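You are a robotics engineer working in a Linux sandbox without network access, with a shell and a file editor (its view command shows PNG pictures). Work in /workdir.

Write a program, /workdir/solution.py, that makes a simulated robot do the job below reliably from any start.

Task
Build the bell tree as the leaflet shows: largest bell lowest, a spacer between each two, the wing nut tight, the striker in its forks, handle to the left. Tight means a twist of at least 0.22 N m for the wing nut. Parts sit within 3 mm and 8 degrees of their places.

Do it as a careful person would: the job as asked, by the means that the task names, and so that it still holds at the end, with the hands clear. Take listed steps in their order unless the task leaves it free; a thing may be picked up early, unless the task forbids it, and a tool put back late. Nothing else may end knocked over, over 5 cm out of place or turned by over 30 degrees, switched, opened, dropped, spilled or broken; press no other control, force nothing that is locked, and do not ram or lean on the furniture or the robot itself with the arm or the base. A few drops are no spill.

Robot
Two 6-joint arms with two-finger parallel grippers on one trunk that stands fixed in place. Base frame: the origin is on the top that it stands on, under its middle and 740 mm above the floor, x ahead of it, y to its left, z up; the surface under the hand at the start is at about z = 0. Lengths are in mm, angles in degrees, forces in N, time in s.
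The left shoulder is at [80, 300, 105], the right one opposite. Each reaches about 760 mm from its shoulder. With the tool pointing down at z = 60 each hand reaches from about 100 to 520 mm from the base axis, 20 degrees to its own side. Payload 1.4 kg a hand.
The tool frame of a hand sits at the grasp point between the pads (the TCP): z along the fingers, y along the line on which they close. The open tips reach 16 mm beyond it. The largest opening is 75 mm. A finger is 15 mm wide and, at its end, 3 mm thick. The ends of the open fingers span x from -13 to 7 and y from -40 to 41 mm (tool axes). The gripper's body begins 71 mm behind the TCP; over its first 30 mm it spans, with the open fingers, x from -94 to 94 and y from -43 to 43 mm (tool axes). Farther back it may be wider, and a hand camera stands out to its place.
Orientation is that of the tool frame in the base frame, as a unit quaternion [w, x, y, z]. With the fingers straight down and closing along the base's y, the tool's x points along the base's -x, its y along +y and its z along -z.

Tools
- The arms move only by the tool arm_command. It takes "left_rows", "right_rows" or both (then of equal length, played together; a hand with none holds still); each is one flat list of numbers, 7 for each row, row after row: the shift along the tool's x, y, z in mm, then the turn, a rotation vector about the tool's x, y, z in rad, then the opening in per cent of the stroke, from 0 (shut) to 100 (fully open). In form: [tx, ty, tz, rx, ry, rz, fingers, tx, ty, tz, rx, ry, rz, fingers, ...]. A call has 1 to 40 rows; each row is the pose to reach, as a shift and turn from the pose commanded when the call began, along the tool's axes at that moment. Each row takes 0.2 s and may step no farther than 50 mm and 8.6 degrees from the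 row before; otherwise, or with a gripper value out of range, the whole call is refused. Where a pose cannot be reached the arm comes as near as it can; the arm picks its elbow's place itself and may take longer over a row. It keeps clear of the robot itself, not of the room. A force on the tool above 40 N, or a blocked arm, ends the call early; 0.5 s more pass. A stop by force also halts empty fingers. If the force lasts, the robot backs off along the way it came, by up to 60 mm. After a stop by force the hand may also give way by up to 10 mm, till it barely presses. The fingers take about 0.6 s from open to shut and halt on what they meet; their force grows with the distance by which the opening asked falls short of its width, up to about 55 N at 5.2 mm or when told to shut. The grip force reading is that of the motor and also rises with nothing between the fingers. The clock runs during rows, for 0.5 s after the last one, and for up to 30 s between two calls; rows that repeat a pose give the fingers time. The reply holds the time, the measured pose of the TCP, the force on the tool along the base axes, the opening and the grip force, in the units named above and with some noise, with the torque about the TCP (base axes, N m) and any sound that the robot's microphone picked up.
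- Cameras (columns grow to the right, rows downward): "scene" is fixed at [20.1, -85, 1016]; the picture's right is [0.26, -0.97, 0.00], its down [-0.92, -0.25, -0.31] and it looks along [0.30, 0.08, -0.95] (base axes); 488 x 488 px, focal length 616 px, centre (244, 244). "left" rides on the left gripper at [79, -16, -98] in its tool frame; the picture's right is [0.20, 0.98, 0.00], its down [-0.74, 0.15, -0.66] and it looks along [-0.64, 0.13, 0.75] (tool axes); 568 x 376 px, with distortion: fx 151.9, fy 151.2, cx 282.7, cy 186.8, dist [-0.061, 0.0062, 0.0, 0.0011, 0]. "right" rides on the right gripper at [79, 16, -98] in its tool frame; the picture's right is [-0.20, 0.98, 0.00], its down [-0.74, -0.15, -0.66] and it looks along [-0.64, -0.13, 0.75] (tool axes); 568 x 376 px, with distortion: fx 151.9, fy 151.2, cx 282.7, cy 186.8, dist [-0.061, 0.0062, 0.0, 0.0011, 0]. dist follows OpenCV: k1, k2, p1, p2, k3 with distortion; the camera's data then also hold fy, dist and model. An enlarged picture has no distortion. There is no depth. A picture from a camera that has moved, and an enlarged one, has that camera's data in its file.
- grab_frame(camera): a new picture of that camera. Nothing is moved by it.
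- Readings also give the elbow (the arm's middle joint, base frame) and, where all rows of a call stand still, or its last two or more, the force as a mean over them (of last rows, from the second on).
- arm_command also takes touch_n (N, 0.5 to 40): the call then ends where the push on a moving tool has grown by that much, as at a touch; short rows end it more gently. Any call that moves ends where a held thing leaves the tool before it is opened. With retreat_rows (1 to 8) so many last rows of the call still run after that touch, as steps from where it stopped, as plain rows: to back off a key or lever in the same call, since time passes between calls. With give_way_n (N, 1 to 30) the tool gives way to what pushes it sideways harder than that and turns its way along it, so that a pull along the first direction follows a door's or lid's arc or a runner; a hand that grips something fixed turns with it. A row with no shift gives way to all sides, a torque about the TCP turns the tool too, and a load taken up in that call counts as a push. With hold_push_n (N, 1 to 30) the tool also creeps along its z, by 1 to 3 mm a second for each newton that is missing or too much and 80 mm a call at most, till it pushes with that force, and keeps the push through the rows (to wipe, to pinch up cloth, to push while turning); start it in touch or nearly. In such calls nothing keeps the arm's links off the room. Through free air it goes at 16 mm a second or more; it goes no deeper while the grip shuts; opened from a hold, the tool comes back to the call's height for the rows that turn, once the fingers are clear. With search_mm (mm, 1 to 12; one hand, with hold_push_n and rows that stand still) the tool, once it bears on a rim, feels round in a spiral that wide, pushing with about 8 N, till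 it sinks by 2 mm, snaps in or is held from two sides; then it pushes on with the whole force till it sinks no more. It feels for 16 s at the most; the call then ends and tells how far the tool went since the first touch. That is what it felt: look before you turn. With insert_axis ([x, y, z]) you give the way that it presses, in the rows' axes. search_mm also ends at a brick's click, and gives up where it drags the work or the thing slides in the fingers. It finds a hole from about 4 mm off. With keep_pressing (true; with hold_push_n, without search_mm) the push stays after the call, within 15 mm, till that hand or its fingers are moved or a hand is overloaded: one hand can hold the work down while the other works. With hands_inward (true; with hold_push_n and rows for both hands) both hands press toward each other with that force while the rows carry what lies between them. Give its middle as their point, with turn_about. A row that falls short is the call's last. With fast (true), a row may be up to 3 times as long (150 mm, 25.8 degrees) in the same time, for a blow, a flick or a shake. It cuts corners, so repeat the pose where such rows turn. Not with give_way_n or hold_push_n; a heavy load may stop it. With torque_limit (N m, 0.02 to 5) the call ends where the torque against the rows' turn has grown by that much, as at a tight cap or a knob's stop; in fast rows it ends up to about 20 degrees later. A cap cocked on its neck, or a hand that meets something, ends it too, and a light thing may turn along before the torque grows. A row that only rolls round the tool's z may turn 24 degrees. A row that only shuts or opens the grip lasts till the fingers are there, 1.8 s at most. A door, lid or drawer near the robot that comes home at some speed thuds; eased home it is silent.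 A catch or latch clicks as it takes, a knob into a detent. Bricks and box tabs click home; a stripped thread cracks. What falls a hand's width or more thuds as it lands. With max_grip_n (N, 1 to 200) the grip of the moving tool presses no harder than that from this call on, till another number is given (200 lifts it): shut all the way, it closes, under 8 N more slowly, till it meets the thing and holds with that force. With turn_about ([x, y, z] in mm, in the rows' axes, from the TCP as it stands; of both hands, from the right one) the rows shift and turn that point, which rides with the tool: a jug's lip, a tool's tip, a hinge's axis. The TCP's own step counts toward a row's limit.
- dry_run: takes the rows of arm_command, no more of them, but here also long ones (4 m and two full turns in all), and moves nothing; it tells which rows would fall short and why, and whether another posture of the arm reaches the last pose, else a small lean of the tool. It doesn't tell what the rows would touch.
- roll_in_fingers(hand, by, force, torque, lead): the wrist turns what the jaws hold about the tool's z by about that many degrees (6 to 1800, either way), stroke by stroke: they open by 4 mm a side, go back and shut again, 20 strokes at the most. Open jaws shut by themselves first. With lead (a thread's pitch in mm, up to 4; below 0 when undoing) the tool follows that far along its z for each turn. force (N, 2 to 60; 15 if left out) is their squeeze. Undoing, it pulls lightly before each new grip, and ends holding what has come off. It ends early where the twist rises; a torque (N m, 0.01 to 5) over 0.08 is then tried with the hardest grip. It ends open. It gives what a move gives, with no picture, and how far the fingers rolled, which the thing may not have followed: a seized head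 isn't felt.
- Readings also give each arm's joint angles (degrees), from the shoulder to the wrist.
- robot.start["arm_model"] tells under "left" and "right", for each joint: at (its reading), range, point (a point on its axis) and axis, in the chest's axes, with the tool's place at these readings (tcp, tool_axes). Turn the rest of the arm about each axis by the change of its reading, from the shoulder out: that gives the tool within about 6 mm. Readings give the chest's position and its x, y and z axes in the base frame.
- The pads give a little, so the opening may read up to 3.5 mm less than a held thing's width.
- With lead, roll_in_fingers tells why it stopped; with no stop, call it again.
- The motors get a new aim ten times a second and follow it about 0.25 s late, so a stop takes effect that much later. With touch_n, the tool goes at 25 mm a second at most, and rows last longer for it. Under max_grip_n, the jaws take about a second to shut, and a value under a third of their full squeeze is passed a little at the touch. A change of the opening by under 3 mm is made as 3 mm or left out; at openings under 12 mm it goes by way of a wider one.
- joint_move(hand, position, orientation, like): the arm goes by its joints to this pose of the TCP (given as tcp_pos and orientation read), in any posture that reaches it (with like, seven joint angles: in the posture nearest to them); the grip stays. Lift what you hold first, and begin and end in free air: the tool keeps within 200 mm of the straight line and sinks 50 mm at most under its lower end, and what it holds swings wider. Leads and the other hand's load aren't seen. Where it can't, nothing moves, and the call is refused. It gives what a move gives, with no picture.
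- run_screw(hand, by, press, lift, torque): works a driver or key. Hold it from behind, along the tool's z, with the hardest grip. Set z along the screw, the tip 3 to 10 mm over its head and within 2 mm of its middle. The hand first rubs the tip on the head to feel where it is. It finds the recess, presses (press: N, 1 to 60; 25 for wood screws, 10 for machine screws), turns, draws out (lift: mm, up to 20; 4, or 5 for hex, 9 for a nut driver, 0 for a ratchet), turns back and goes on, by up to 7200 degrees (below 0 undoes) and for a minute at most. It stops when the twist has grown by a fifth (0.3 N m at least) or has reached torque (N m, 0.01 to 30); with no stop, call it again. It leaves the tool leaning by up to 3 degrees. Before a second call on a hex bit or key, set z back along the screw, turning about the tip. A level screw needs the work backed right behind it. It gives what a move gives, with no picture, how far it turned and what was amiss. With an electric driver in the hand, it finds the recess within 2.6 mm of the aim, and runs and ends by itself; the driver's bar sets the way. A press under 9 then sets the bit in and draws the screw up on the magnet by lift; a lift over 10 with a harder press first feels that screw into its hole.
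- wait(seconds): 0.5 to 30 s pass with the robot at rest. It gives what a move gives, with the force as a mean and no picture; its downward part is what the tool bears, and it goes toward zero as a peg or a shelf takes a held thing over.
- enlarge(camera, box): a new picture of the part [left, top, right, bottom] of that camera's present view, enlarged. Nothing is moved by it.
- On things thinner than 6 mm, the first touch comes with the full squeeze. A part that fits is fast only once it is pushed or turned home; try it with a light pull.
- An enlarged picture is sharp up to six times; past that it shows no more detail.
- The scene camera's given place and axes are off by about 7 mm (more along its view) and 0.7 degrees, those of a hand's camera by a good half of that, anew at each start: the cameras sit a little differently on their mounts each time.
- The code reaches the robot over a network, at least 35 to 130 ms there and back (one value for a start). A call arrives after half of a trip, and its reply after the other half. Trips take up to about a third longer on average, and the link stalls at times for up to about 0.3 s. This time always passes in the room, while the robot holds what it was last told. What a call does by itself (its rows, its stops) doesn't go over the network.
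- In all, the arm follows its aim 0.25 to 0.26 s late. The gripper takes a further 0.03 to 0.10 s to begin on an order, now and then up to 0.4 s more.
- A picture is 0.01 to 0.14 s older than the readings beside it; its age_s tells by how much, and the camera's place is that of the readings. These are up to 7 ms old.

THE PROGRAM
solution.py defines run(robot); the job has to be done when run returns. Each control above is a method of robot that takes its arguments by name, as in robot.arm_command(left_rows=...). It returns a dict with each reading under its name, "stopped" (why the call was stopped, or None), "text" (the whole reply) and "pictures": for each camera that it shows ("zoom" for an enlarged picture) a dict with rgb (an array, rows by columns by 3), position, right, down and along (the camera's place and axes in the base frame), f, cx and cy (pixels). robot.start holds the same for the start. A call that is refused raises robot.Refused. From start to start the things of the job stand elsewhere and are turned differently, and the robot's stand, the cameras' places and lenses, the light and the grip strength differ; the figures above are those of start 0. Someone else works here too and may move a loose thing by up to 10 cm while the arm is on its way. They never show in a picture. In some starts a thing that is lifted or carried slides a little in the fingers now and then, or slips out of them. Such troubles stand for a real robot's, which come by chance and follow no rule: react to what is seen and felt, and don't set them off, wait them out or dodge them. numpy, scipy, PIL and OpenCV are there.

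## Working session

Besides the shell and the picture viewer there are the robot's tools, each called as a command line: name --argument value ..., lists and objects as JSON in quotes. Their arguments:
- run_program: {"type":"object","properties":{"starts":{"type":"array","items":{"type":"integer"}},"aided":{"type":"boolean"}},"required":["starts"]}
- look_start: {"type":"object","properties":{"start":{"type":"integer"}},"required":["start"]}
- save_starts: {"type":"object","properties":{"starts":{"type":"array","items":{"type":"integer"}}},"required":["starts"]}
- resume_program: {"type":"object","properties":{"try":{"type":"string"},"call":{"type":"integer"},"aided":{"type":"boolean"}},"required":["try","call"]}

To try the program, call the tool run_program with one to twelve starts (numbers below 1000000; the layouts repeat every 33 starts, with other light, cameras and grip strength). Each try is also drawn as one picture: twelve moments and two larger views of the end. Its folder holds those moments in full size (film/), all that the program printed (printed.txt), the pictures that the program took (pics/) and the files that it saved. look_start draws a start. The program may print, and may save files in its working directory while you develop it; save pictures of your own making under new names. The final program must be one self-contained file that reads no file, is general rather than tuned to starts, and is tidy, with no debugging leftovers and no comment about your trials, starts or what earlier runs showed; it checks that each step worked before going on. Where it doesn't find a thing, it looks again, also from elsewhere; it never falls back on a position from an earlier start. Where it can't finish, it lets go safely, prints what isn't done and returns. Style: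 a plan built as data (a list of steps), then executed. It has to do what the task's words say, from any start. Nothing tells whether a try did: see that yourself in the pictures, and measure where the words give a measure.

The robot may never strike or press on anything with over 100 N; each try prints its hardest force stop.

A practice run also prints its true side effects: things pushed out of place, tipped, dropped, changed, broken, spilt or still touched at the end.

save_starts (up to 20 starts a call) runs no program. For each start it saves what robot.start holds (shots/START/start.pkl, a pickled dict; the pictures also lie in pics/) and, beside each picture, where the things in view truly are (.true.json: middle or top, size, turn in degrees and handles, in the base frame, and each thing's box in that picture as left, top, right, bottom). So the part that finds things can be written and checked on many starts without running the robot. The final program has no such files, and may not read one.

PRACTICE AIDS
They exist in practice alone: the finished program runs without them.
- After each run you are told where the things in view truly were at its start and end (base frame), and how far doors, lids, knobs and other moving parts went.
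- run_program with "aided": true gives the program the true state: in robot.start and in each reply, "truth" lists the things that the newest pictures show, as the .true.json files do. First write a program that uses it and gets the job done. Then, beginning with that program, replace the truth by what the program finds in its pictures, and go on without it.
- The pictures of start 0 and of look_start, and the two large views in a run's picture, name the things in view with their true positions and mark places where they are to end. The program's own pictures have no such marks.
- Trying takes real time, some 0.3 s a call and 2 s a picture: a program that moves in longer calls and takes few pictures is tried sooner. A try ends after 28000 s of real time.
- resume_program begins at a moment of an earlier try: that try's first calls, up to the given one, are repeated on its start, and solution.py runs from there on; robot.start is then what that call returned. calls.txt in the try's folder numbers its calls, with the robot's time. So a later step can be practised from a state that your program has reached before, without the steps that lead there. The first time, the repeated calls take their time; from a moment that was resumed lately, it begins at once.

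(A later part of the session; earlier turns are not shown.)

```bash
cd /workdir; grep -n "" runs/026_start9/log.txt | cut -c1-220 | sed -n 1,140p
```

```text
1:0 0s STEP raise the hands
2:8 12s STEP find the stand
3:8 12s > find_stand
4:11 12s  guess_leaflet -> <[517.5  52.5   0. ] y-94 t0>  
5:13 15s  guess_stand view -> <[320.5  -6.9   0. ] y157 t0>  
6:14 15s  fit_stand -> fit<[330.7  -2.4  -0.3] y-15 t0> 0.87/215 0.87/215 
7:14 15s STEP learn where the hands truly are
8:14 15s > calibrate left
9:16 20s  find_fingertips -> True 0.87/68 
10:17 20s  fit_stand -> fit<[336.5  -6.3   6.6] y-14 t2> 0.87/193 0.87/193 
11:19 26s  fit_stand -> fit<[341.    3.5  -1.6] y-15 t1> 0.92/196 0.92/196 
12:21 29s  fit_stand -> fit<[341.6  -2.9  -2.4] y-13 t1> 0.89/193 0.89/193 
13:23 32s  fit_stand -> fit<[342.3  -1.    1.4] y-13 t0> 0.89/203 0.89/203 
14:25 35s  fit_stand -> fit<[341.8  -0.4   0.7] y-12 t0> 0.85/178 0.85/178 
15:25 35s calibrate -> [[left [ 22.5   6.6  89.4  69.6  55.6 -65. ] <[  2.1  -8.7 202.8] y100 t145>] [left [ 59.5   2.6  98.3  63.4 105.5  48.6] <[-45.  -9. 169.] y-174 t157>] [left [ 42.3   7.7  87.1  69.4  85.8 -10. ] 
16:25 35s > calibrate right
17:28 43s  find_fingertips -> False 0.59/47 
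18:30 46s  find_fingertips -> True 0.94/75 
19:31 46s  fit_stand -> fit<[336.1   5.2   0.1] y-9 t3> 0.95/213 0.95/213 
20:33 50s  fit_stand -> fit<[341.5  15.1   0.9] y-10 t1> 0.83/178 0.83/178 
21:35 54s  fit_stand -> fit<[341.8   6.9   1.1] y-11 t1> 0.84/206 0.84/206 
22:37 57s  fit_stand -> fit<[340.    5.9  -1.3] y-12 t0> 0.87/236 0.87/236 
23:39 60s  fit_stand -> fit<[345.8   9.8  -1. ] y-12 t1> 0.86/184 0.86/184 
24:39 60s calibrate -> [[right [ 62.1  24.4  72.5  78.1 111.2  76.7] <[-26.3  -9.  151.5] y173 t156>] [right [50.8  2.9 94.2 66.1 85.6 -7.3] <[-51.8 -40.8 174.6] y-111 t163>] [right [ 39.2   2.8  98.8  65.   72.3 -50.1] 
25:39 60s STEP find the parts
26:40 64s > scan right
27:42 64s  inspect -> 96 mm bell<[ 409.5 -164.1   -0.6] y-0 t1> 0.96/109 0.94/136 
28:43 64s  inspect -> 80 mm bell<[ 311.2 -297.7    1.2] y-0 t1> 0.96/116 0.94/144 
29:44 64s  inspect -> 64 mm bell<[ 485.7 -302.7    0.6] y-0 t1> 1.00/120 1.00/120 
30:45 64s  inspect -> 56 mm bell<[ 301.2 -196.8    0.4] y0 t0> 0.93/94 0.91/92 
31:46 64s  inspect -> striker<[177.9 -97.4   7.4] y-75 t0> 0.98/107 0.99/172 
32:47 64s  inspect -> spacer<[130.2 209.2  -3. ] y-0 t0> 1.00/45 1.00/54 
33:48 64s  inspect -> spacer<[215.9 238.9  -4.4] y-0 t0> 1.00/39 1.00/39 
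34:49 64s  inspect -> spacer<[197.4 157.5  -3.2] y-0 t0> 1.00/46 1.00/46 
35:50 64s  inspect -> spacer<[198.1 111.6  -2.4] y0 t0> 1.00/46 1.00/48 
36:50 64s scan -> view  cpu 3
37:52 74s > scan left
38:54 74s  inspect -> 88 mm bell<[441.2 331.6  -2.9] y0 t1> 0.99/128 0.99/150 
39:55 74s  inspect -> 72 mm bell<[430.5 187.8  -2.4] y0 t1> 0.98/105 0.98/105 
40:56 74s  inspect -> spacer<[314.8 373.   -1. ] y0 t0> 1.00/48 1.00/68 
41:57 74s  inspect -> None  
42:58 74s  inspect -> nut<[311.2 163.1  -1.7] y-86 t0> 0.84/48 0.78/64 
43:58 74s scan -> view  
44:58 74s SURVEY 2 missing [] stand <[343.    5.5   0. ] y-12 t0>
45:59 74s guess_leaflet -> <[532.5  50.    0. ] y-97 t0>  
46:59 74s STEP put the 96 mm bell on the rod
47:59 74s > drag 96 mm bell<[ 409.5 -164.1   -0.6] y-0 t1>
48:65 119s   inspect -> 96 mm bell<[ 407.3 -166.8    2.1] y-0 t2> 0.93/116 0.97/136 
49:65 119s  confirm right 96 mm bell<[ 407.3 -166.8    2.1] y-0 t2> -> True  
50:69 123s  move z43 off [0.5 0.3 0.4] 0.2 deg op 0.00 F [ 0.2 -0.1 -2.9]
51:70 125s  move z30 off [-0.4 -6.4  8.5] 1.9 deg op 0.00 F [-0.1  0.   2.1]
52:71 129s  move z33 off [-1.1 -0.5 -0.1] 0.4 deg op 0.00 F [ 2.1  2.  -0.1]
53:72 130s  move z63 off [-1.4 -4.9  6.4] 1.6 deg op 0.00 F [-0.6  0.9 -1.7]
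54:73 130s   inspect -> None 0.06/6 0.06/6 
55:73 130s  confirm right 96 mm bell<[ 382.5 -243.3    2.1] y-0 t2> -> False  
56:74 135s > scan right
57:76 135s  inspect -> 96 mm bell<[ 411.2 -172.8   -3.4] y-0 t2> 0.98/127 0.99/178 
58:76 135s scan -> view  
59:76 135s SURVEY 1 missing [] stand <[343.    5.5   0. ] y-12 t0>
60:76 135s > drag 96 mm bell<[ 411.2 -172.8   -3.4] y-0 t2>
61:80 176s   inspect -> 96 mm bell<[ 411.2 -163.8   -0.4] y0 t0> 0.92/119 0.96/137 
62:80 176s  confirm left 96 mm bell<[ 411.2 -163.8   -0.4] y0 t0> -> True  
63:87 184s  move z41 off [-0.1 -0.6  0.4] 0.3 deg op 0.00 F [-0.4 -0.2 -1.2]
64:88 185s  move z28 off [1.8 2.7 9.6] 1.5 deg op 0.00 F [ 0.2 -0.2  1.5]
65:89 189s  move z31 off [ -1.8  -0.9 -11.3] 1.2 deg op 0.00 F [ 3.  -2.6 -0.7]
66:90 190s  move z50 off [ 1.4 -1.7 -9.2] 0.9 deg op 0.00 F [-0.2  0.9 -1.6]
67:91 190s   inspect -> None 0.08/11 0.08/12 
68:91 190s  confirm left 96 mm bell<[ 379.3 -117.8   -0.4] y0 t0> -> False  
69:93 200s > scan right
70:95 200s  inspect -> 96 mm bell<[ 409.1 -167.1   -2. ] y-0 t1> 0.99/119 0.99/173 
71:95 200s scan -> view  
72:95 200s SURVEY 1 missing [] stand <[343.    5.5   0. ] y-12 t0>
73:95 200s > drag 96 mm bell<[ 409.1 -167.1   -2. ] y-0 t1>
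74:103 244s   inspect -> 96 mm bell<[ 412.  -161.1    0.2] y0 t0> 0.96/110 0.95/127 
75:103 244s  confirm left 96 mm bell<[ 412.  -161.1    0.2] y0 t0> -> True  
76:107 248s  move z43 off [-0.7  0.5 -0.1] 0.3 deg op 0.00 F [-2.4  4.9 -0.5]
77:108 250s  move z30 off [ 2.1 -0.5  9.4] 0.9 deg op 0.00 F [ 0.5 -0.7  1.9]
78:109 253s  move z33 off [ 0.9  2.2 -3.4] 0.1 deg op 0.00 F [ 3.4 -2.4 -0.8]
79:110 254s  move z59 off [ 0.7 -1.2 -0.1] 0.5 deg op 0.00 F [ 0.4  0.6 -1.9]
80:111 254s   inspect -> None 0.08/8 0.08/9 
81:111 254s  confirm left 96 mm bell<[ 365.1 -133.3    0.2] y0 t0> -> False  
82:113 263s > scan right
83:115 263s  inspect -> 96 mm bell<[ 407.4 -165.    -1.2] y-0 t1> 0.99/119 0.99/190 
84:115 263s scan -> view  
85:115 263s SURVEY 1 missing [] stand <[343.    5.5   0. ] y-12 t0>
86:115 263s > drag 96 mm bell<[ 407.4 -165.    -1.2] y-0 t1>
87:123 306s   inspect -> 96 mm bell<[ 411.  -158.6   -1.4] y0 t0> 0.96/111 0.96/129 
88:123 306s  confirm left 96 mm bell<[ 411.  -158.6   -1.4] y0 t0> -> True  
89:125 309s  move z41 off [ 0.2 -0.1 -0.4] 0.5 deg op 0.00 F [ 0.  -1.6  1.2]
90:126 310s  move z28 off [ 4.4 -1.5 10. ] 1.5 deg op 0.00 F [-1.4  0.2  2.5]
91:127 314s  move z32 off [ 2.5  2.4 -8. ] 0.9 deg op 0.00 F [ 2.8 -3.2 -0.1]
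92:128 315s  move z54 off [ 1.  -3.  -3.9] 0.0 deg op 0.00 F [ 0.7  1.5 -2.3]
93:129 315s   inspect -> 96 mm bell<[ 405.1 -157.9    1.3] y0 t0> 0.93/74 0.95/87 
94:129 315s  confirm left 96 mm bell<[ 405.1 -157.9    1.3] y0 t0> -> False  
95:129 315s > take 96 mm bell<[ 405.1 -157.9    1.3] y0 t0> right lean 35 turned 0 at [ 0.   0.  30.5]
96:134 328s   inspect -> 96 mm bell<[ 402.1 -164.7   -1.3] y0 t1> 0.94/117 0.93/141 
97:134 328s  confirm right 96 mm bell<[ 402.1 -164.7   -1.3] y0 t1> -> True  
98:138 333s  move z52 off [ 0.3  0.  -1.2] 0.2 deg op 38.00 F [-2.6 -1.6 -1.5]
99:139 333s  refit bell moved [-1.1  1.9  0.3] turn [-0.1  0.2  0. ] 0.87/169
100:141 336s  move z35 off [ 1.4  1.  -1.4] 0.3 deg op 38.00 F [-2.2 -1.7 -0.1]
101:142 336s  refit bell moved [-0.9  1.1 -0.2] turn [0.1 0.1 0. ] 0.86/172
102:149 343s  move z29 off [-0.9 -0.3 -0.5] 0.2 deg op 38.00 F [-2.4 -0.9 -0.5]
103:151 346s  move z75 off [-3.9 -1.4 -8.5] 1.3 deg op 17.90 F [ 0.1 -1.1 -5. ]
104:152 346s   refit bell moved [-0.1  0.1  0.8] turn [-0.5 -0.1  0.5] 0.76/158
105:152 346s  sight_held -> True 0.96/116 0.87/169 0.97/117 0.86/172 0.97/110 0.76/158 
106:152 346s > enter right 28.10 11 3.50
107:155 352s   refit bell moved [ 0.   0.1 -1. ] turn [-0.1 -0.5 -0.1] 0.74/154
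108:155 352s  sight_held -> True 0.90/102 0.74/154 
109:157 352s  sight_near -> <[345.9   6.5  -0.1] y-13 t0> 0.92/381 0.92/381 
110:157 352s   rod tip off [ 0.8  0.8 -0.2] [-0.3  0.3  0. ]
111:164 361s  move z187 off [-2.  -0.8 -3.4] 0.6 deg op 17.90 F [ 1.2  1.4 -0.5]
112:166 361s  sight_near -> <[344.4   6.5   0.1] y-13 t0> 0.93/237 0.93/237 
113:166 361s   rod tip off [0.3 1.2 0. ] [-0.4  0.1  0. ]
114:166 361s  AGAIN [-1.7  1.4  0.2] true off [-0.3 -2.2  0.4]
115:167 363s  move z172 off [ 2.4  1.7 10.3] 1.5 deg op 17.90 seat [  3.    4.2 177.1] F [3.1 2.2 2.3]
116:174 371s  move z187 off [-0.4 -0.   0.7] 0.1 deg op 17.90 F [ 1.2  2.1 -1.2]
117:176 371s  sight_near -> <[344.7   6.4   0.5] y-13 t0> 0.94/277 0.94/277 
118:176 371s   rod tip off [0.6 0.9 0.5] [-0.3  0.2  0. ]
119:176 371s  AGAIN [-1.3  0.7  0.6] true off [ 3.8 -0.8  4. ]
120:177 373s  move z172 off [1.3 1.9 9.8] 1.1 deg op 17.90 seat [  3.7   5.4 176.6] F [2.7 2.  2.3]
121:179 375s  move z187 off [-0.7 -0.3 -0.1] 0.4 deg op 17.90 F [-0.8 -0.2 -3.7]
122:181 375s  sight_near -> <[343.8   7.6   1.2] y-13 t0> 0.94/252 0.94/252 
123:181 375s   rod tip off [0.7 0.7 1.2] [-0.2  0.2  0. ]
124:181 375s  AGAIN [-1.6  2.1  1.3] true off [-1.9 -2.3  2.5]
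125:182 378s  move z172 off [0.5 0.8 9.4] 1.0 deg op 17.90 seat [  0.7  -0.5 176.2] F [0.6 2.  2. ]
126:186 382s  move z187 off [-0.4 -0.1  0.6] 0.3 deg op 17.90 F [-0.1 -0.1 -0.1]
127:188 382s  sight_near -> <[344.9   6.    0.1] y-13 t0> 0.94/282 0.94/282 
128:188 382s   rod tip off [ 0.7  1.1 -0. ] [-0.4  0.2  0. ]
129:188 382s  AGAIN [-1.1  0.4  0.1] true off [ 6.2 -0.5  4.5]
130:189 385s  move z172 off [ 1.6  2.3 10.7] 1.3 deg op 17.90 seat [  5.4   8.1 177.5] F [0.5 2.4 2.8]
131:196 392s  move z187 off [-3.4 -0.7 -2.3] 1.0 deg op 17.90 F [-2.5 -3.7 -4.7]
132:198 392s  sight_near -> <[343.8   6.6   0.2] y-13 t1> 0.95/234 0.95/234 
133:198 392s   rod tip off [1.2 1.4 0. ] [-0.4  0.4  0. ]
134:198 392s  AGAIN [-1.3  1.6  0.2] true off [-7.6 -2.3  1.6]
135:199 395s  move z172 off [1.6 1.6 8.7] 1.4 deg op 17.90 seat [ -1.1  -0.  175.5] F [2.4 1.8 0.3]
136:202 398s  move z187 off [ 0.  -0.5 -0.5] 0.4 deg op 17.90 F [ 0.8  1.1 -1.4]
137:204 398s  sight_near -> <[345.2   6.2   0.3] y-13 t0> 0.95/271 0.95/271 
138:204 398s   rod tip off [0.5 0.9 0.3] [-0.3  0.2  0. ]
139:204 398s  AGAIN [-1.   0.4  0.4] true off [2.4 1.6 3.1]
140:205 400s  move z172 off [1.8 1.1 9.9] 1.2 deg op 17.90 seat [  1.4   6.2 176.7] F [1.8 2.4 2.8]
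```

```bash
cd /workdir; grep -n "" runs/026_start9/log.txt | cut -c1-200 | sed -n 141,230p
```

```text
141:210 406s  move z187 off [-0.7 -0.4  0.2] 0.2 deg op 17.90 F [ 1.8  1.7 -0.4]
142:212 406s  sight_near -> <[343.6   7.5   1.1] y-13 t1> 0.96/262 0.96/262 
143:212 406s   rod tip off [1.1 1.2 1. ] [-0.4  0.3  0. ]
144:212 406s  AGAIN [-1.2  2.3  1.2] true off [-0.8 -5.2  3. ]
145:213 408s  move z172 off [ 2.2  0.6 10.1] 1.8 deg op 17.90 seat [  5.1  -0.3 176.9] F [1.5 1.9 1.9]
146:215 411s  move z187 off [-0.3  0.2  0.5] 0.4 deg op 17.90 F [-2.5 -3.1 -4.3]
147:217 411s  sight_near -> <[344.    7.6   0.5] y-13 t0> 0.93/257 0.93/257 
148:217 411s   rod tip off [-0.5  0.8  0.5] [-0.2 -0.2 -0. ]
149:217 411s  AGAIN [-2.4  2.6  0.7] true off [0.8 0.1 3.9]
150:218 413s  move z172 off [-0.8 -0.5  0.5] 0.4 deg op 17.90 seat [ -0.2   0.2 167.4] F [1.6 2.8 0.8]
151:218 413s enter -> <[343.    7.2  -0.1] y-13 t0>  cpu 5
152:218 413s ENTERED 96 mm bell<[ 400.  -161.8   -1.2] y0 t1> right h28 lean 35 felt-seen [-2.2  2.   0. ] calls 66
153:219 415s move z153 off [-0.7  0.3  0.1] 0.4 deg op 17.90 seat [ -1.   -0.2 147.5] F [2.8 2.3 0.9]
154:220 416s move z133 off [-1.2  0.6  2.2] 0.3 deg op 17.90 seat [ -1.7  -0.4 129.7] F [2.2 2.6 0.4]
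155:221 418s move z115 off [-1.3  0.3  3.8] 0.3 deg op 17.90 seat [ -1.6  -0.7 113.5] F [ 1.7  2.4 -0.4]
156:222 420s move z99 off [-1.6 -0.1 -2. ] 1.0 deg op 17.90 seat [-1.7 -1.4 91.6] F [-0.5  0.6  1.3]
157:223 422s move z77 off [-2.   0.5  6.3] 0.6 deg op 17.90 seat [-2.4 -1.3 77.9] F [-2.4 -1.7  8.7]
158:224 423s move z69 off [-1.5 -0.7 13.3] 0.3 deg op 17.90 seat [-1.3 -1.9 77.1] F [-4.4 -1.  11. ]
159:225 424s move z88 off [-1.6 -1.6 -3.4] 1.1 deg op 17.90 seat [-0.7 -2.7 78.8] F [-2.6 -2.4 -3.7]
160:226 426s move z69 off [-1.1 -1.2 13.4] 0.4 deg op 17.90 seat [-0.6 -2.  77.2] F [-2.7 -2.4 10.6]
161:227 428s move z88 off [-1.1 -1.7  2.8] 0.5 deg op 17.90 seat [-0.2 -2.4 85. ] F [-0.4 -0.8 -3.5]
162:228 429s move z71 off [-1.9  0.2 12.2] 0.2 deg op 17.90 seat [-2.2 -1.4 77.2] F [-3.8 -2.3 11.1]
163:229 431s move z88 off [-1.6 -1.  -2.8] 0.8 deg op 17.90 seat [-1.1 -2.1 79.4] F [-2.3 -2.  -3.4]
164:230 432s move z69 off [-1.5 -0.6 13.1] 0.2 deg op 17.90 seat [-1.3 -1.8 76.9] F [-4.5 -2.3 11.1]
165:231 434s move z87 off [-1.5 -0.9 -3.5] 0.9 deg op 17.90 seat [-1.  -2.  78.4] F [-2.9 -2.7 -3.8]
166:232 435s move z69 off [-1.4 -0.8 13. ] 0.3 deg op 17.90 seat [-1.1 -1.9 76.8] F [-3.8 -3.1 11.6]
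167:233 437s move z87 off [-1.6 -1.3 -2.8] 0.6 deg op 17.90 seat [-0.9 -2.4 79.1] F [-3.3 -2.8 -3.6]
168:234 438s move z69 off [-1.4 -0.7 13.6] 0.4 deg op 17.90 seat [-1.2 -1.8 77.4] F [-4.3 -2.4 11.2]
169:235 440s move z88 off [-2.7 -1.4 -4. ] 1.7 deg op 17.90 seat [-1.7 -3.2 78.5] F [-3.9 -3.9 -2.8]
170:236 441s move z69 off [-1.5 -0.9 13.5] 0.2 deg op 17.90 seat [-1.1 -2.1 77.4] F [-4.  -2.4 11.9]
171:237 442s move z88 off [-1.4 -1.5 -2.1] 1.0 deg op 17.90 seat [-0.6 -2.4 80.3] F [-3.3 -3.6 -3.4]
172:238 444s move z69 off [-1.5 -0.9 13.3] 0.2 deg op 17.90 seat [-1.1 -2.1 77.2] F [-4.7 -1.9 10.3]
173:239 445s move z88 off [-1.5 -1.2 -3. ] 0.5 deg op 17.90 seat [-0.9 -2.2 79.2] F [-2.4 -3.3 -2.4]
174:240 447s move z69 off [-1.5 -0.7 13.1] 0.2 deg op 17.90 seat [-1.2 -1.8 76.9] F [-4.1 -1.8  9.1]
175:241 448s move z87 off [-1.6 -1.  -2.8] 1.4 deg op 17.90 seat [-1.1 -2.2 79.2] F [-2.3 -1.9 -4.3]
176:242 450s move z69 off [-1.4 -0.6 13.9] 0.3 deg op 17.90 seat [-1.2 -1.7 77.7] F [-3.8 -1.2  8.4]
177:243 451s move z88 off [-1.2 -1.3 -2. ] 1.0 deg op 17.90 seat [-0.6 -2.1 80.7] F [-2.4 -3.4 -3.9]
178:244 453s move z69 off [-1.3 -0.9 13.8] 0.4 deg op 17.90 seat [-0.9 -2.  77.6] F [-3.  -2.1 10.2]
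179:245 454s move z88 off [-1.5 -0.9  2.7] 0.5 deg op 17.90 seat [-1.  -1.9 85.3] F [-0.6 -0.9 -3.2]
180:246 456s move z71 off [-1.5 -0.7 12.3] 0.3 deg op 17.90 seat [-1.2 -1.9 77.6] F [-3.6 -1.9  9.6]
181:247 457s move z88 off [-2.7 -1.3 -4.3] 1.5 deg op 17.90 seat [-1.7 -3.1 78.3] F [-4.1 -3.1 -2.6]
182:248 459s move z69 off [-1.4 -0.9 13.4] 0.2 deg op 17.90 seat [-1.  -1.9 77.3] F [-3.7 -2.8  9.3]
183:249 460s move z88 off [-1.5 -1.1 -2.4] 1.2 deg op 17.90 seat [-0.9 -2.2 79.9] F [-1.7 -4.1 -3.8]
184:250 462s move z69 off [-1.4 -0.7 13.3] 0.2 deg op 17.90 seat [-1.2 -1.8 77.2] F [-3.7 -0.6 11.2]
185:251 463s move z88 off [-1.5 -1.1 -2.2] 1.0 deg op 17.90 seat [-0.9 -2.1 80. ] F [-1.9 -2.6 -3.4]
186:252 465s move z69 off [-1.5 -0.5 13.1] 0.0 deg op 17.90 seat [-1.4 -1.8 77. ] F [-3.7 -2.  10.4]
187:253 466s move z88 off [-1.5 -1.1 -2.1] 1.0 deg op 17.90 seat [-1.  -2.1 79.9] F [-2.8 -3.1 -3. ]
188:253 466s > recover
189:257 473s > enter right 28.19 11 3.50
190:259 474s   refit bell moved [ 0.  0. -0.] turn [-0.3  0.1  0.2] 0.72/150
191:259 474s  sight_held -> True 0.89/101 0.72/150 
192:261 474s  sight_near -> <[345.7   8.    1. ] y-13 t0> 0.93/393 0.93/393 
193:261 474s   rod tip off [0.1 0.9 1. ] [-0.3  0.  -0. ]
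194:268 483s  move z189 off [-0.3 -0.  -0.4] 0.3 deg op 17.90 F [ 1.6  1.1 -0.4]
195:270 483s  sight_near -> <[345.    6.7   0.8] y-13 t0> 0.94/260 0.94/260 
196:270 483s   rod tip off [0.4 0.8 0.7] [-0.3  0.1  0. ]
197:270 483s  AGAIN [-1.  -1.  -0.2] true off [0.7 1.  3.8]
198:271 486s  move z174 off [1.8 0.9 9.4] 1.6 deg op 17.90 seat [  1.1   4.2 177.3] F [1.9 2.  2.8]
199:273 488s  move z189 off [-0.5 -0.2  0.4] 0.3 deg op 17.90 F [-3.3 -3.1 -5.4]
200:275 488s  sight_near -> <[345.4   6.2  -0. ] y-13 t0> 0.92/271 0.92/271 
201:275 488s   rod tip off [ 0.4  1.  -0.1] [-0.3  0.1  0. ]
202:275 488s  AGAIN [-0.8 -1.5 -1.1] true off [3.1 1.3 5.5]
203:276 490s  move z174 off [1.3 0.9 9. ] 1.2 deg op 17.90 seat [  2.3   6.1 176.9] F [0.6 1.8 2.4]
204:279 494s  move z189 off [ 0.  -0.5 -0.1] 0.4 deg op 17.90 F [ 0.9 -0.5 -0.3]
205:281 494s  sight_near -> <[343.5   7.4   0.2] y-13 t0> 0.94/253 0.94/253 
206:281 494s   rod tip off [0.8 1.2 0.1] [-0.4  0.2  0. ]
207:281 494s  AGAIN [-1.5  0.5 -0.8] true off [-1.3 -1.1  4.8]
208:282 496s  move z174 off [ 0.  -0.9  0.1] 0.2 deg op 17.90 seat [  0.5  -0.6 168. ] F [3.1 3.5 0.7]
209:282 496s enter -> <[343.6   5.9   1. ] y-13 t0>  
210:282 496s ENTERED 96 mm bell<[ 400.  -161.8   -1.2] y0 t1> right h28 lean 35 felt-seen [-2.8 -0.9  0. ] calls 25
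211:283 498s move z154 off [-0.1  0.  16.7] 2.5 deg op 17.90 seat [  0.5  -0.5 164.7] F [0.4 0.4 5.5]
212:284 499s move z175 off [-1.   1.  -0.1] 0.2 deg op 17.90 seat [ -0.9  -0.5 169.5] F [-2.3 -3.5 -5.3]
213:285 501s move z155 off [-0.6 -0.2  5.1] 1.0 deg op 17.90 seat [  0.2  -1.2 154.6] F [1.8 2.7 0.3]
214:286 502s move z140 off [ 0.1  0.  -1. ] 0.2 deg op 17.90 seat [  0.5  -0.7 133.6] F [-0.6  1.1  0.1]
215:287 504s move z119 off [-0.9 -0.6  0.7] 0.4 deg op 17.90 seat [  0.2  -1.9 114.3] F [ 0.4  0.3 -0.1]
216:288 506s move z100 off [-1.  -0.1 -1.6] 0.3 deg op 17.90 seat [-0.2 -1.6 92.8] F [-1.1  1.   0.7]
217:289 507s move z78 off [-1.8 -0.2  4.3] 0.5 deg op 17.90 seat [-0.8 -2.4 77. ] F [-3.3 -2.5  6.1]
218:290 509s move z71 off [-1.2  0.2 11.6] 0.4 deg op 17.90 seat [-0.5 -1.7 76.6] F [-4.  -2.2  9.9]
219:291 510s move z87 off [-1.7 -0.1 -0.2] 0.4 deg op 17.90 seat [-0.7 -2.3 81.4] F [-2.1 -2.7 -3.2]
220:292 512s move z71 off [-0.8  0.  11.6] 0.4 deg op 17.90 seat [-0.1 -1.6 76.6] F [-3.3 -1.7  9.3]
221:293 513s move z87 off [-1.1 -0.7 -0.9] 0.5 deg op 17.90 seat [ 0.1 -2.3 80.7] F [-2.3 -2.2 -2.3]
222:294 514s move z71 off [-1.3 -0.1 11.6] 0.4 deg op 17.90 seat [-0.4 -2.  76.6] F [-3.3 -1.6 10.9]
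223:295 516s move z87 off [-1.3 -0.6 -1.6] 0.3 deg op 17.90 seat [-0.1 -2.3 80. ] F [-2.3 -2.3 -2.7]
224:296 517s move z71 off [-1.  -0.2 11.7] 0.2 deg op 17.90 seat [-0.1 -1.9 76.7] F [-3.3 -2.7 10.3]
225:297 519s move z87 off [-1.  -0.3 -1.1] 0.5 deg op 17.90 seat [-0.1 -1.9 80.5] F [-3.3 -2.3 -2.8]
226:298 520s move z71 off [-1.  -0.2 11.5] 0.4 deg op 17.90 seat [-0.1 -1.9 76.5] F [-2.6 -1.7  9.4]
227:299 522s move z87 off [-1.2  0.  -2.9] 0.6 deg op 17.90 seat [-0.4 -1.8 78.6] F [-1.8 -3.3 -3.1]
228:300 523s move z71 off [-1.1  0.  11.7] 0.3 deg op 17.90 seat [-0.3 -1.8 76.7] F [-4.7 -1.   9.7]
229:301 524s move z87 off [-1.5 -0.5 -1.7] 0.5 deg op 17.90 seat [-0.3 -2.4 79.9] F [-2.5 -2.4 -2.5]
230:302 526s move z71 off [-1.   0.2 11.6] 0.4 deg op 17.90 seat [-0.4 -1.6 76.6] F [-2.7 -1.5 10. ]
```

```bash
cd /workdir; grep -n "" runs/026_start14/log.txt | cut -c1-200 | sed -n 44,130p
```

```text
44:61 81s  inspect -> striker<[ 329.5 -387.6    8. ] y-9 t1> 0.97/99 0.98/170 
45:61 81s scan -> view  
46:63 87s > scan left
47:65 87s  inspect -> spacer<[ 77.9 -55.7  -2.8] y-0 t0> 1.00/48 1.00/74 
48:65 87s scan -> view  
49:65 87s SURVEY 4 missing [] stand <[ 395.  -124.8    0. ] y23 t0>
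50:66 87s guess_leaflet -> <[575. -75.   0.] y-44 t0>  
51:66 87s STEP put the 96 mm bell on the rod
52:66 87s > take 96 mm bell<[ 606.6 -188.5   -1.6] y-0 t1> right lean 35 turned 15 at [ 0.   0.  30.5]
53:73 100s   inspect -> 96 mm bell<[ 607.2 -190.3    2.6] y0 t0> 0.99/117 0.98/150 
54:73 100s  confirm right 96 mm bell<[ 607.2 -190.3    2.6] y0 t0> -> True  
55:76 103s  move z55 off [ 0.7 -1.3 -1. ] 0.2 deg op 37.90 F [-3.5 -0.1 -0.6]
56:77 103s  refit bell moved [ 1.  -3.  -0.6] turn [-0.1  0.  -0. ] 0.89/171
57:80 107s  move z38 off [-1.1  0.7  0.8] 0.2 deg op 37.90 F [0.2 0.7 1.4]
58:81 107s  refit bell moved [-0.6  0.1 -0.7] turn [-0.   0.1  0. ] 0.87/178
59:84 110s  move z32 off [ 0.1 -0.5  0.3] 0.2 deg op 37.90 F [0.8 1.3 1.4]
60:86 113s  move z77 off [-4.   0.2 -8.5] 1.3 deg op 18.40 F [-4.7 -0.3 -3.6]
61:87 113s   refit bell moved [ 0.1  0.1 -0.5] turn [-0.1 -0.1  0.1] 0.80/171
62:87 113s  sight_held -> True 1.00/120 0.89/171 0.99/120 0.87/178 0.97/111 0.80/171 
63:87 113s > enter right 9.64 11 3.50
64:89 117s   refit bell moved [-0.   0.  -0.5] turn [ 0.1 -0.5 -0.1] 0.71/151
65:89 117s  sight_held -> True 0.89/102 0.71/151 
66:91 117s  sight_near -> <[ 393.4 -123.8    1.3] y23 t0> 0.95/435 0.95/435 
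67:91 117s   rod tip off [ 0.1 -0.3  1.3] [0.1 0.  0. ]
68:93 121s  move z189 off [-0.4  0.1  0.1] 0.3 deg op 18.30 F [2.7 1.5 0.3]
69:95 121s  sight_near -> <[ 393.8 -123.9    1.8] y23 t0> 0.96/317 0.96/317 
70:95 121s   rod tip off [-0.8 -0.2  1.8] [ 0.1 -0.3 -0. ]
71:95 121s  AGAIN [-0.6  0.2  0.5] true off [ 0.2 -0.1  3.6]
72:96 123s  move z174 off [-0.1  0.4 -0.1] 0.1 deg op 18.10 seat [ -0.4   0.4 168.2] F [3.1 2.4 0.7]
73:96 123s enter -> <[ 393.2 -123.4    1.3] y23 t0>  
74:96 123s ENTERED 96 mm bell<[ 607.4 -193.2    1.2] y0 t0> right h10 lean 35 felt-seen [-0.2  0.4  0. ] calls 9
75:97 125s move z154 off [ 0.1 -0.4  0.8] 0.2 deg op 18.10 seat [ -0.4  -0.1 149.1] F [2.5 0.3 0.3]
76:98 127s move z135 off [-0.2 -1.   0.5] 0.2 deg op 18.10 seat [ -0.8  -0.5 129.6] F [ 2.9  1.  -0.4]
77:99 128s move z115 off [-0.8 -0.4 -0.1] 0.2 deg op 18.10 seat [ -1.2   0.3 109.4] F [1.2 0.4 0. ]
78:100 130s move z95 off [-0.3 -0.3  2.1] 0.3 deg op 18.10 seat [-0.7  0.2 91.5] F [ 0.6 -0.5 -0.4]
79:101 132s move z77 off [-0.3 -0.2  7.4] 0.4 deg op 18.10 seat [-0.7  0.4 78.9] F [-2.5 -0.4  5.5]
80:102 133s move z71 off [ 0.2 -0.5 13. ] 1.0 deg op 18.10 seat [-0.2  0.1 78.2] F [-2.4 -1.   9.8]
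81:103 134s move z89 off [ 0.4 -2.   1.2] 0.4 deg op 18.10 seat [-0.5 -1.5 84.4] F [-2.9 -2.3 -3.5]
82:104 136s move z71 off [ 0.4 -0.1 13.1] 0.8 deg op 18.10 seat [ 0.1  0.3 78.4] F [-2.1 -1.6  9.6]
83:105 137s move z89 off [ 0.3 -1.8  0.6] 0.6 deg op 18.10 seat [-0.5 -1.3 83.9] F [-2.9 -2.5 -3.3]
84:106 138s move z71 off [ 1.  -2.2 13.4] 0.9 deg op 18.10 seat [ 0.2 -1.9 78.7] F [-3.  -0.9 10.2]
85:107 140s move z89 off [ 0.3 -2.  -0.6] 0.4 deg op 18.10 seat [-0.6 -1.5 83.1] F [-2.7 -2.2 -4.1]
86:108 141s move z71 off [ 0.3 -0.2 13.2] 0.9 deg op 18.10 seat [-0.1  0.2 78.5] F [-2.3 -1.7  9. ]
87:109 142s move z89 off [ 0.3 -2.  -2.1] 0.5 deg op 18.10 seat [-0.6 -1.6 81.3] F [-2.9 -2.8 -3.9]
88:110 144s move z71 off [ 0.2 -0.4 13.3] 1.0 deg op 18.10 seat [-0.2  0.1 78.6] F [-2.6 -1.2  9. ]
89:111 145s move z89 off [ 0.4 -2.1 -1.2] 0.7 deg op 18.10 seat [-0.4 -1.6 82.4] F [-1.7 -2.1 -4.2]
90:112 147s move z71 off [ 0.7 -1.8 13.2] 0.9 deg op 18.10 seat [-0.1 -1.4 78.5] F [-4.  -0.4  9.5]
91:113 148s move z89 off [ 0.4 -1.9 -1.2] 0.6 deg op 18.10 seat [-0.4 -1.5 82.3] F [-2.2 -1.8 -2.8]
92:114 150s move z71 off [ 0.8 -2.2 12.9] 1.0 deg op 18.10 seat [ 0.  -1.8 78.2] F [-2.   0.4 10. ]
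93:115 151s move z89 off [ 0.5 -2.3 -0.3] 0.6 deg op 18.10 seat [-0.4 -1.8 82.9] F [-1.6 -2.2 -4.3]
94:116 152s move z71 off [-0.1 -0.3 13. ] 1.0 deg op 18.10 seat [-0.4  0.3 78.3] F [-2.9 -0.8  9.3]
95:117 154s move z89 off [ 0.4 -2.   1.6] 0.6 deg op 18.10 seat [-0.4 -1.6 84.9] F [-2.5 -3.2 -3.8]
96:118 155s move z71 off [ 0.1 -0.4 13. ] 0.7 deg op 18.10 seat [-0.3  0.2 78.3] F [-3.2 -0.8  9.6]
97:119 156s move z89 off [ 0.3 -1.7  0.1] 0.6 deg op 18.10 seat [-0.4 -1.3 83.4] F [-2.  -2.  -3.7]
98:120 158s move z71 off [ 0.8 -1.9 12.9] 1.3 deg op 18.10 seat [ 0.1 -1.5 78.2] F [-3.4 -1.3  9.2]
99:121 159s move z89 off [ 0.3 -2.   0.5] 0.6 deg op 18.10 seat [-0.6 -1.5 83.7] F [-1.6 -2.6 -3.9]
100:122 161s move z71 off [ 0.7 -2.  13.2] 0.8 deg op 18.10 seat [-0.1 -1.5 78.5] F [-3.4  0.3  9.5]
101:123 162s move z89 off [ 0.2 -1.9 -0.4] 0.5 deg op 18.10 seat [-0.6 -1.4 83. ] F [-2.5 -1.3 -2.9]
102:124 164s move z71 off [ 0.6 -1.8 13. ] 0.9 deg op 18.10 seat [-0.2 -1.4 78.3] F [-3.1  0.4 10.2]
103:125 165s move z89 off [ 0.5 -2.  -0.3] 0.7 deg op 18.10 seat [-0.3 -1.5 82.9] F [-2.3 -1.2 -2.9]
104:126 166s move z71 off [ 0.9 -2.3 12.9] 1.0 deg op 18.10 seat [ 0.1 -1.9 78.2] F [-3.3  0.2  9.7]
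105:127 168s move z89 off [ 0.5 -2.  -1. ] 0.5 deg op 18.10 seat [-0.3 -1.5 82.2] F [-2.2 -2.5 -3.8]
106:128 169s move z71 off [ 0.1 -0.2 13.1] 0.9 deg op 18.10 seat [-0.2  0.3 78.4] F [-2.5 -0.9  9.6]
107:129 171s move z89 off [ 0.6 -2.  -0.6] 0.6 deg op 18.10 seat [-0.2 -1.6 82.7] F [-1.6 -2.3 -3.9]
108:130 172s move z71 off [ 0.7 -2.1 13. ] 0.9 deg op 18.10 seat [-0.1 -1.6 78.3] F [-3.5 -0.9  8.8]
109:131 173s move z89 off [ 0.6 -2.1 -1.7] 0.5 deg op 18.10 seat [-0.3 -1.7 81.6] F [-2.4 -1.4 -4.3]
110:131 173s > recover
111:135 180s > enter right 19.86 11 3.50
112:137 182s   refit bell moved [0. 0. 1.] turn [-0.3  1.  -0.1] 0.80/167
113:137 182s  sight_held -> True 0.81/92 0.80/167 
114:139 182s  sight_near -> <[ 394.5 -126.     1.2] y23 t0> 0.94/435 0.94/435 
115:139 182s   rod tip off [0.3 0.3 1.2] [-0.1  0.1  0. ]
116:146 190s  move z190 off [ 1.1 -1.1  0.8] 0.3 deg op 18.10 F [-2.8 -1.  -4.7]
117:148 190s  sight_near -> <[ 394.1 -126.7    1.5] y23 t1> 0.94/310 0.94/310 
118:148 190s   rod tip off [2.  0.5 1.5] [-0.2  0.7 -0. ]
119:148 190s  AGAIN [ 1.1 -0.8  0.3] true off [ 0.1 -0.3  4.5]
120:149 192s  move z175 off [0.2 0.7 0. ] 0.3 deg op 18.10 seat [  1.3   1.3 168.2] F [2.6 2.  0.5]
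121:149 192s enter -> <[ 394.5 -125.2    1.2] y23 t0>  
122:149 192s ENTERED 96 mm bell<[ 607.4 -193.2    1.2] y0 t0> right h20 lean 35 felt-seen [ 0.2  0.7 -0. ] calls 14
123:150 194s move z155 off [-0.2  0.3 16.7] 2.4 deg op 18.10 seat [  1.4   1.5 164.8] F [-0.7 -0.6  5.5]
124:151 195s move z177 off [ 0.1  0.1 -0.6] 0.1 deg op 18.10 seat [  1.4   1.4 169.2] F [-2.8 -1.7 -5.5]
125:152 196s move z156 off [-0.1  0.2 15.8] 2.0 deg op 18.10 seat [  1.4   1.5 164.9] F [0.1 0.5 6. ]
126:153 198s move z177 off [ 0.6 -1.2 -1.8] 0.3 deg op 18.10 seat [  1.8   0.  168.1] F [-3.  -1.6 -4.1]
127:154 199s move z155 off [-0.1  0.5 16.7] 2.3 deg op 18.10 seat [  1.4   1.8 164.7] F [-0.6 -0.3  5.9]
128:155 200s move z176 off [ 0.3  0.8 -0.7] 0.2 deg op 18.10 seat [  1.6   2.1 168.9] F [-2.5 -1.4 -4.9]
129:156 202s move z156 off [ 0.2  0.3 15.9] 2.1 deg op 18.00 seat [  1.7   1.6 164.7] F [0.9 0.2 5.2]
130:157 203s move z176 off [-0.   0.8 -0.2] 0.2 deg op 18.00 seat [  1.3   2.1 169.5] F [-2.2 -2.  -4. ]
```

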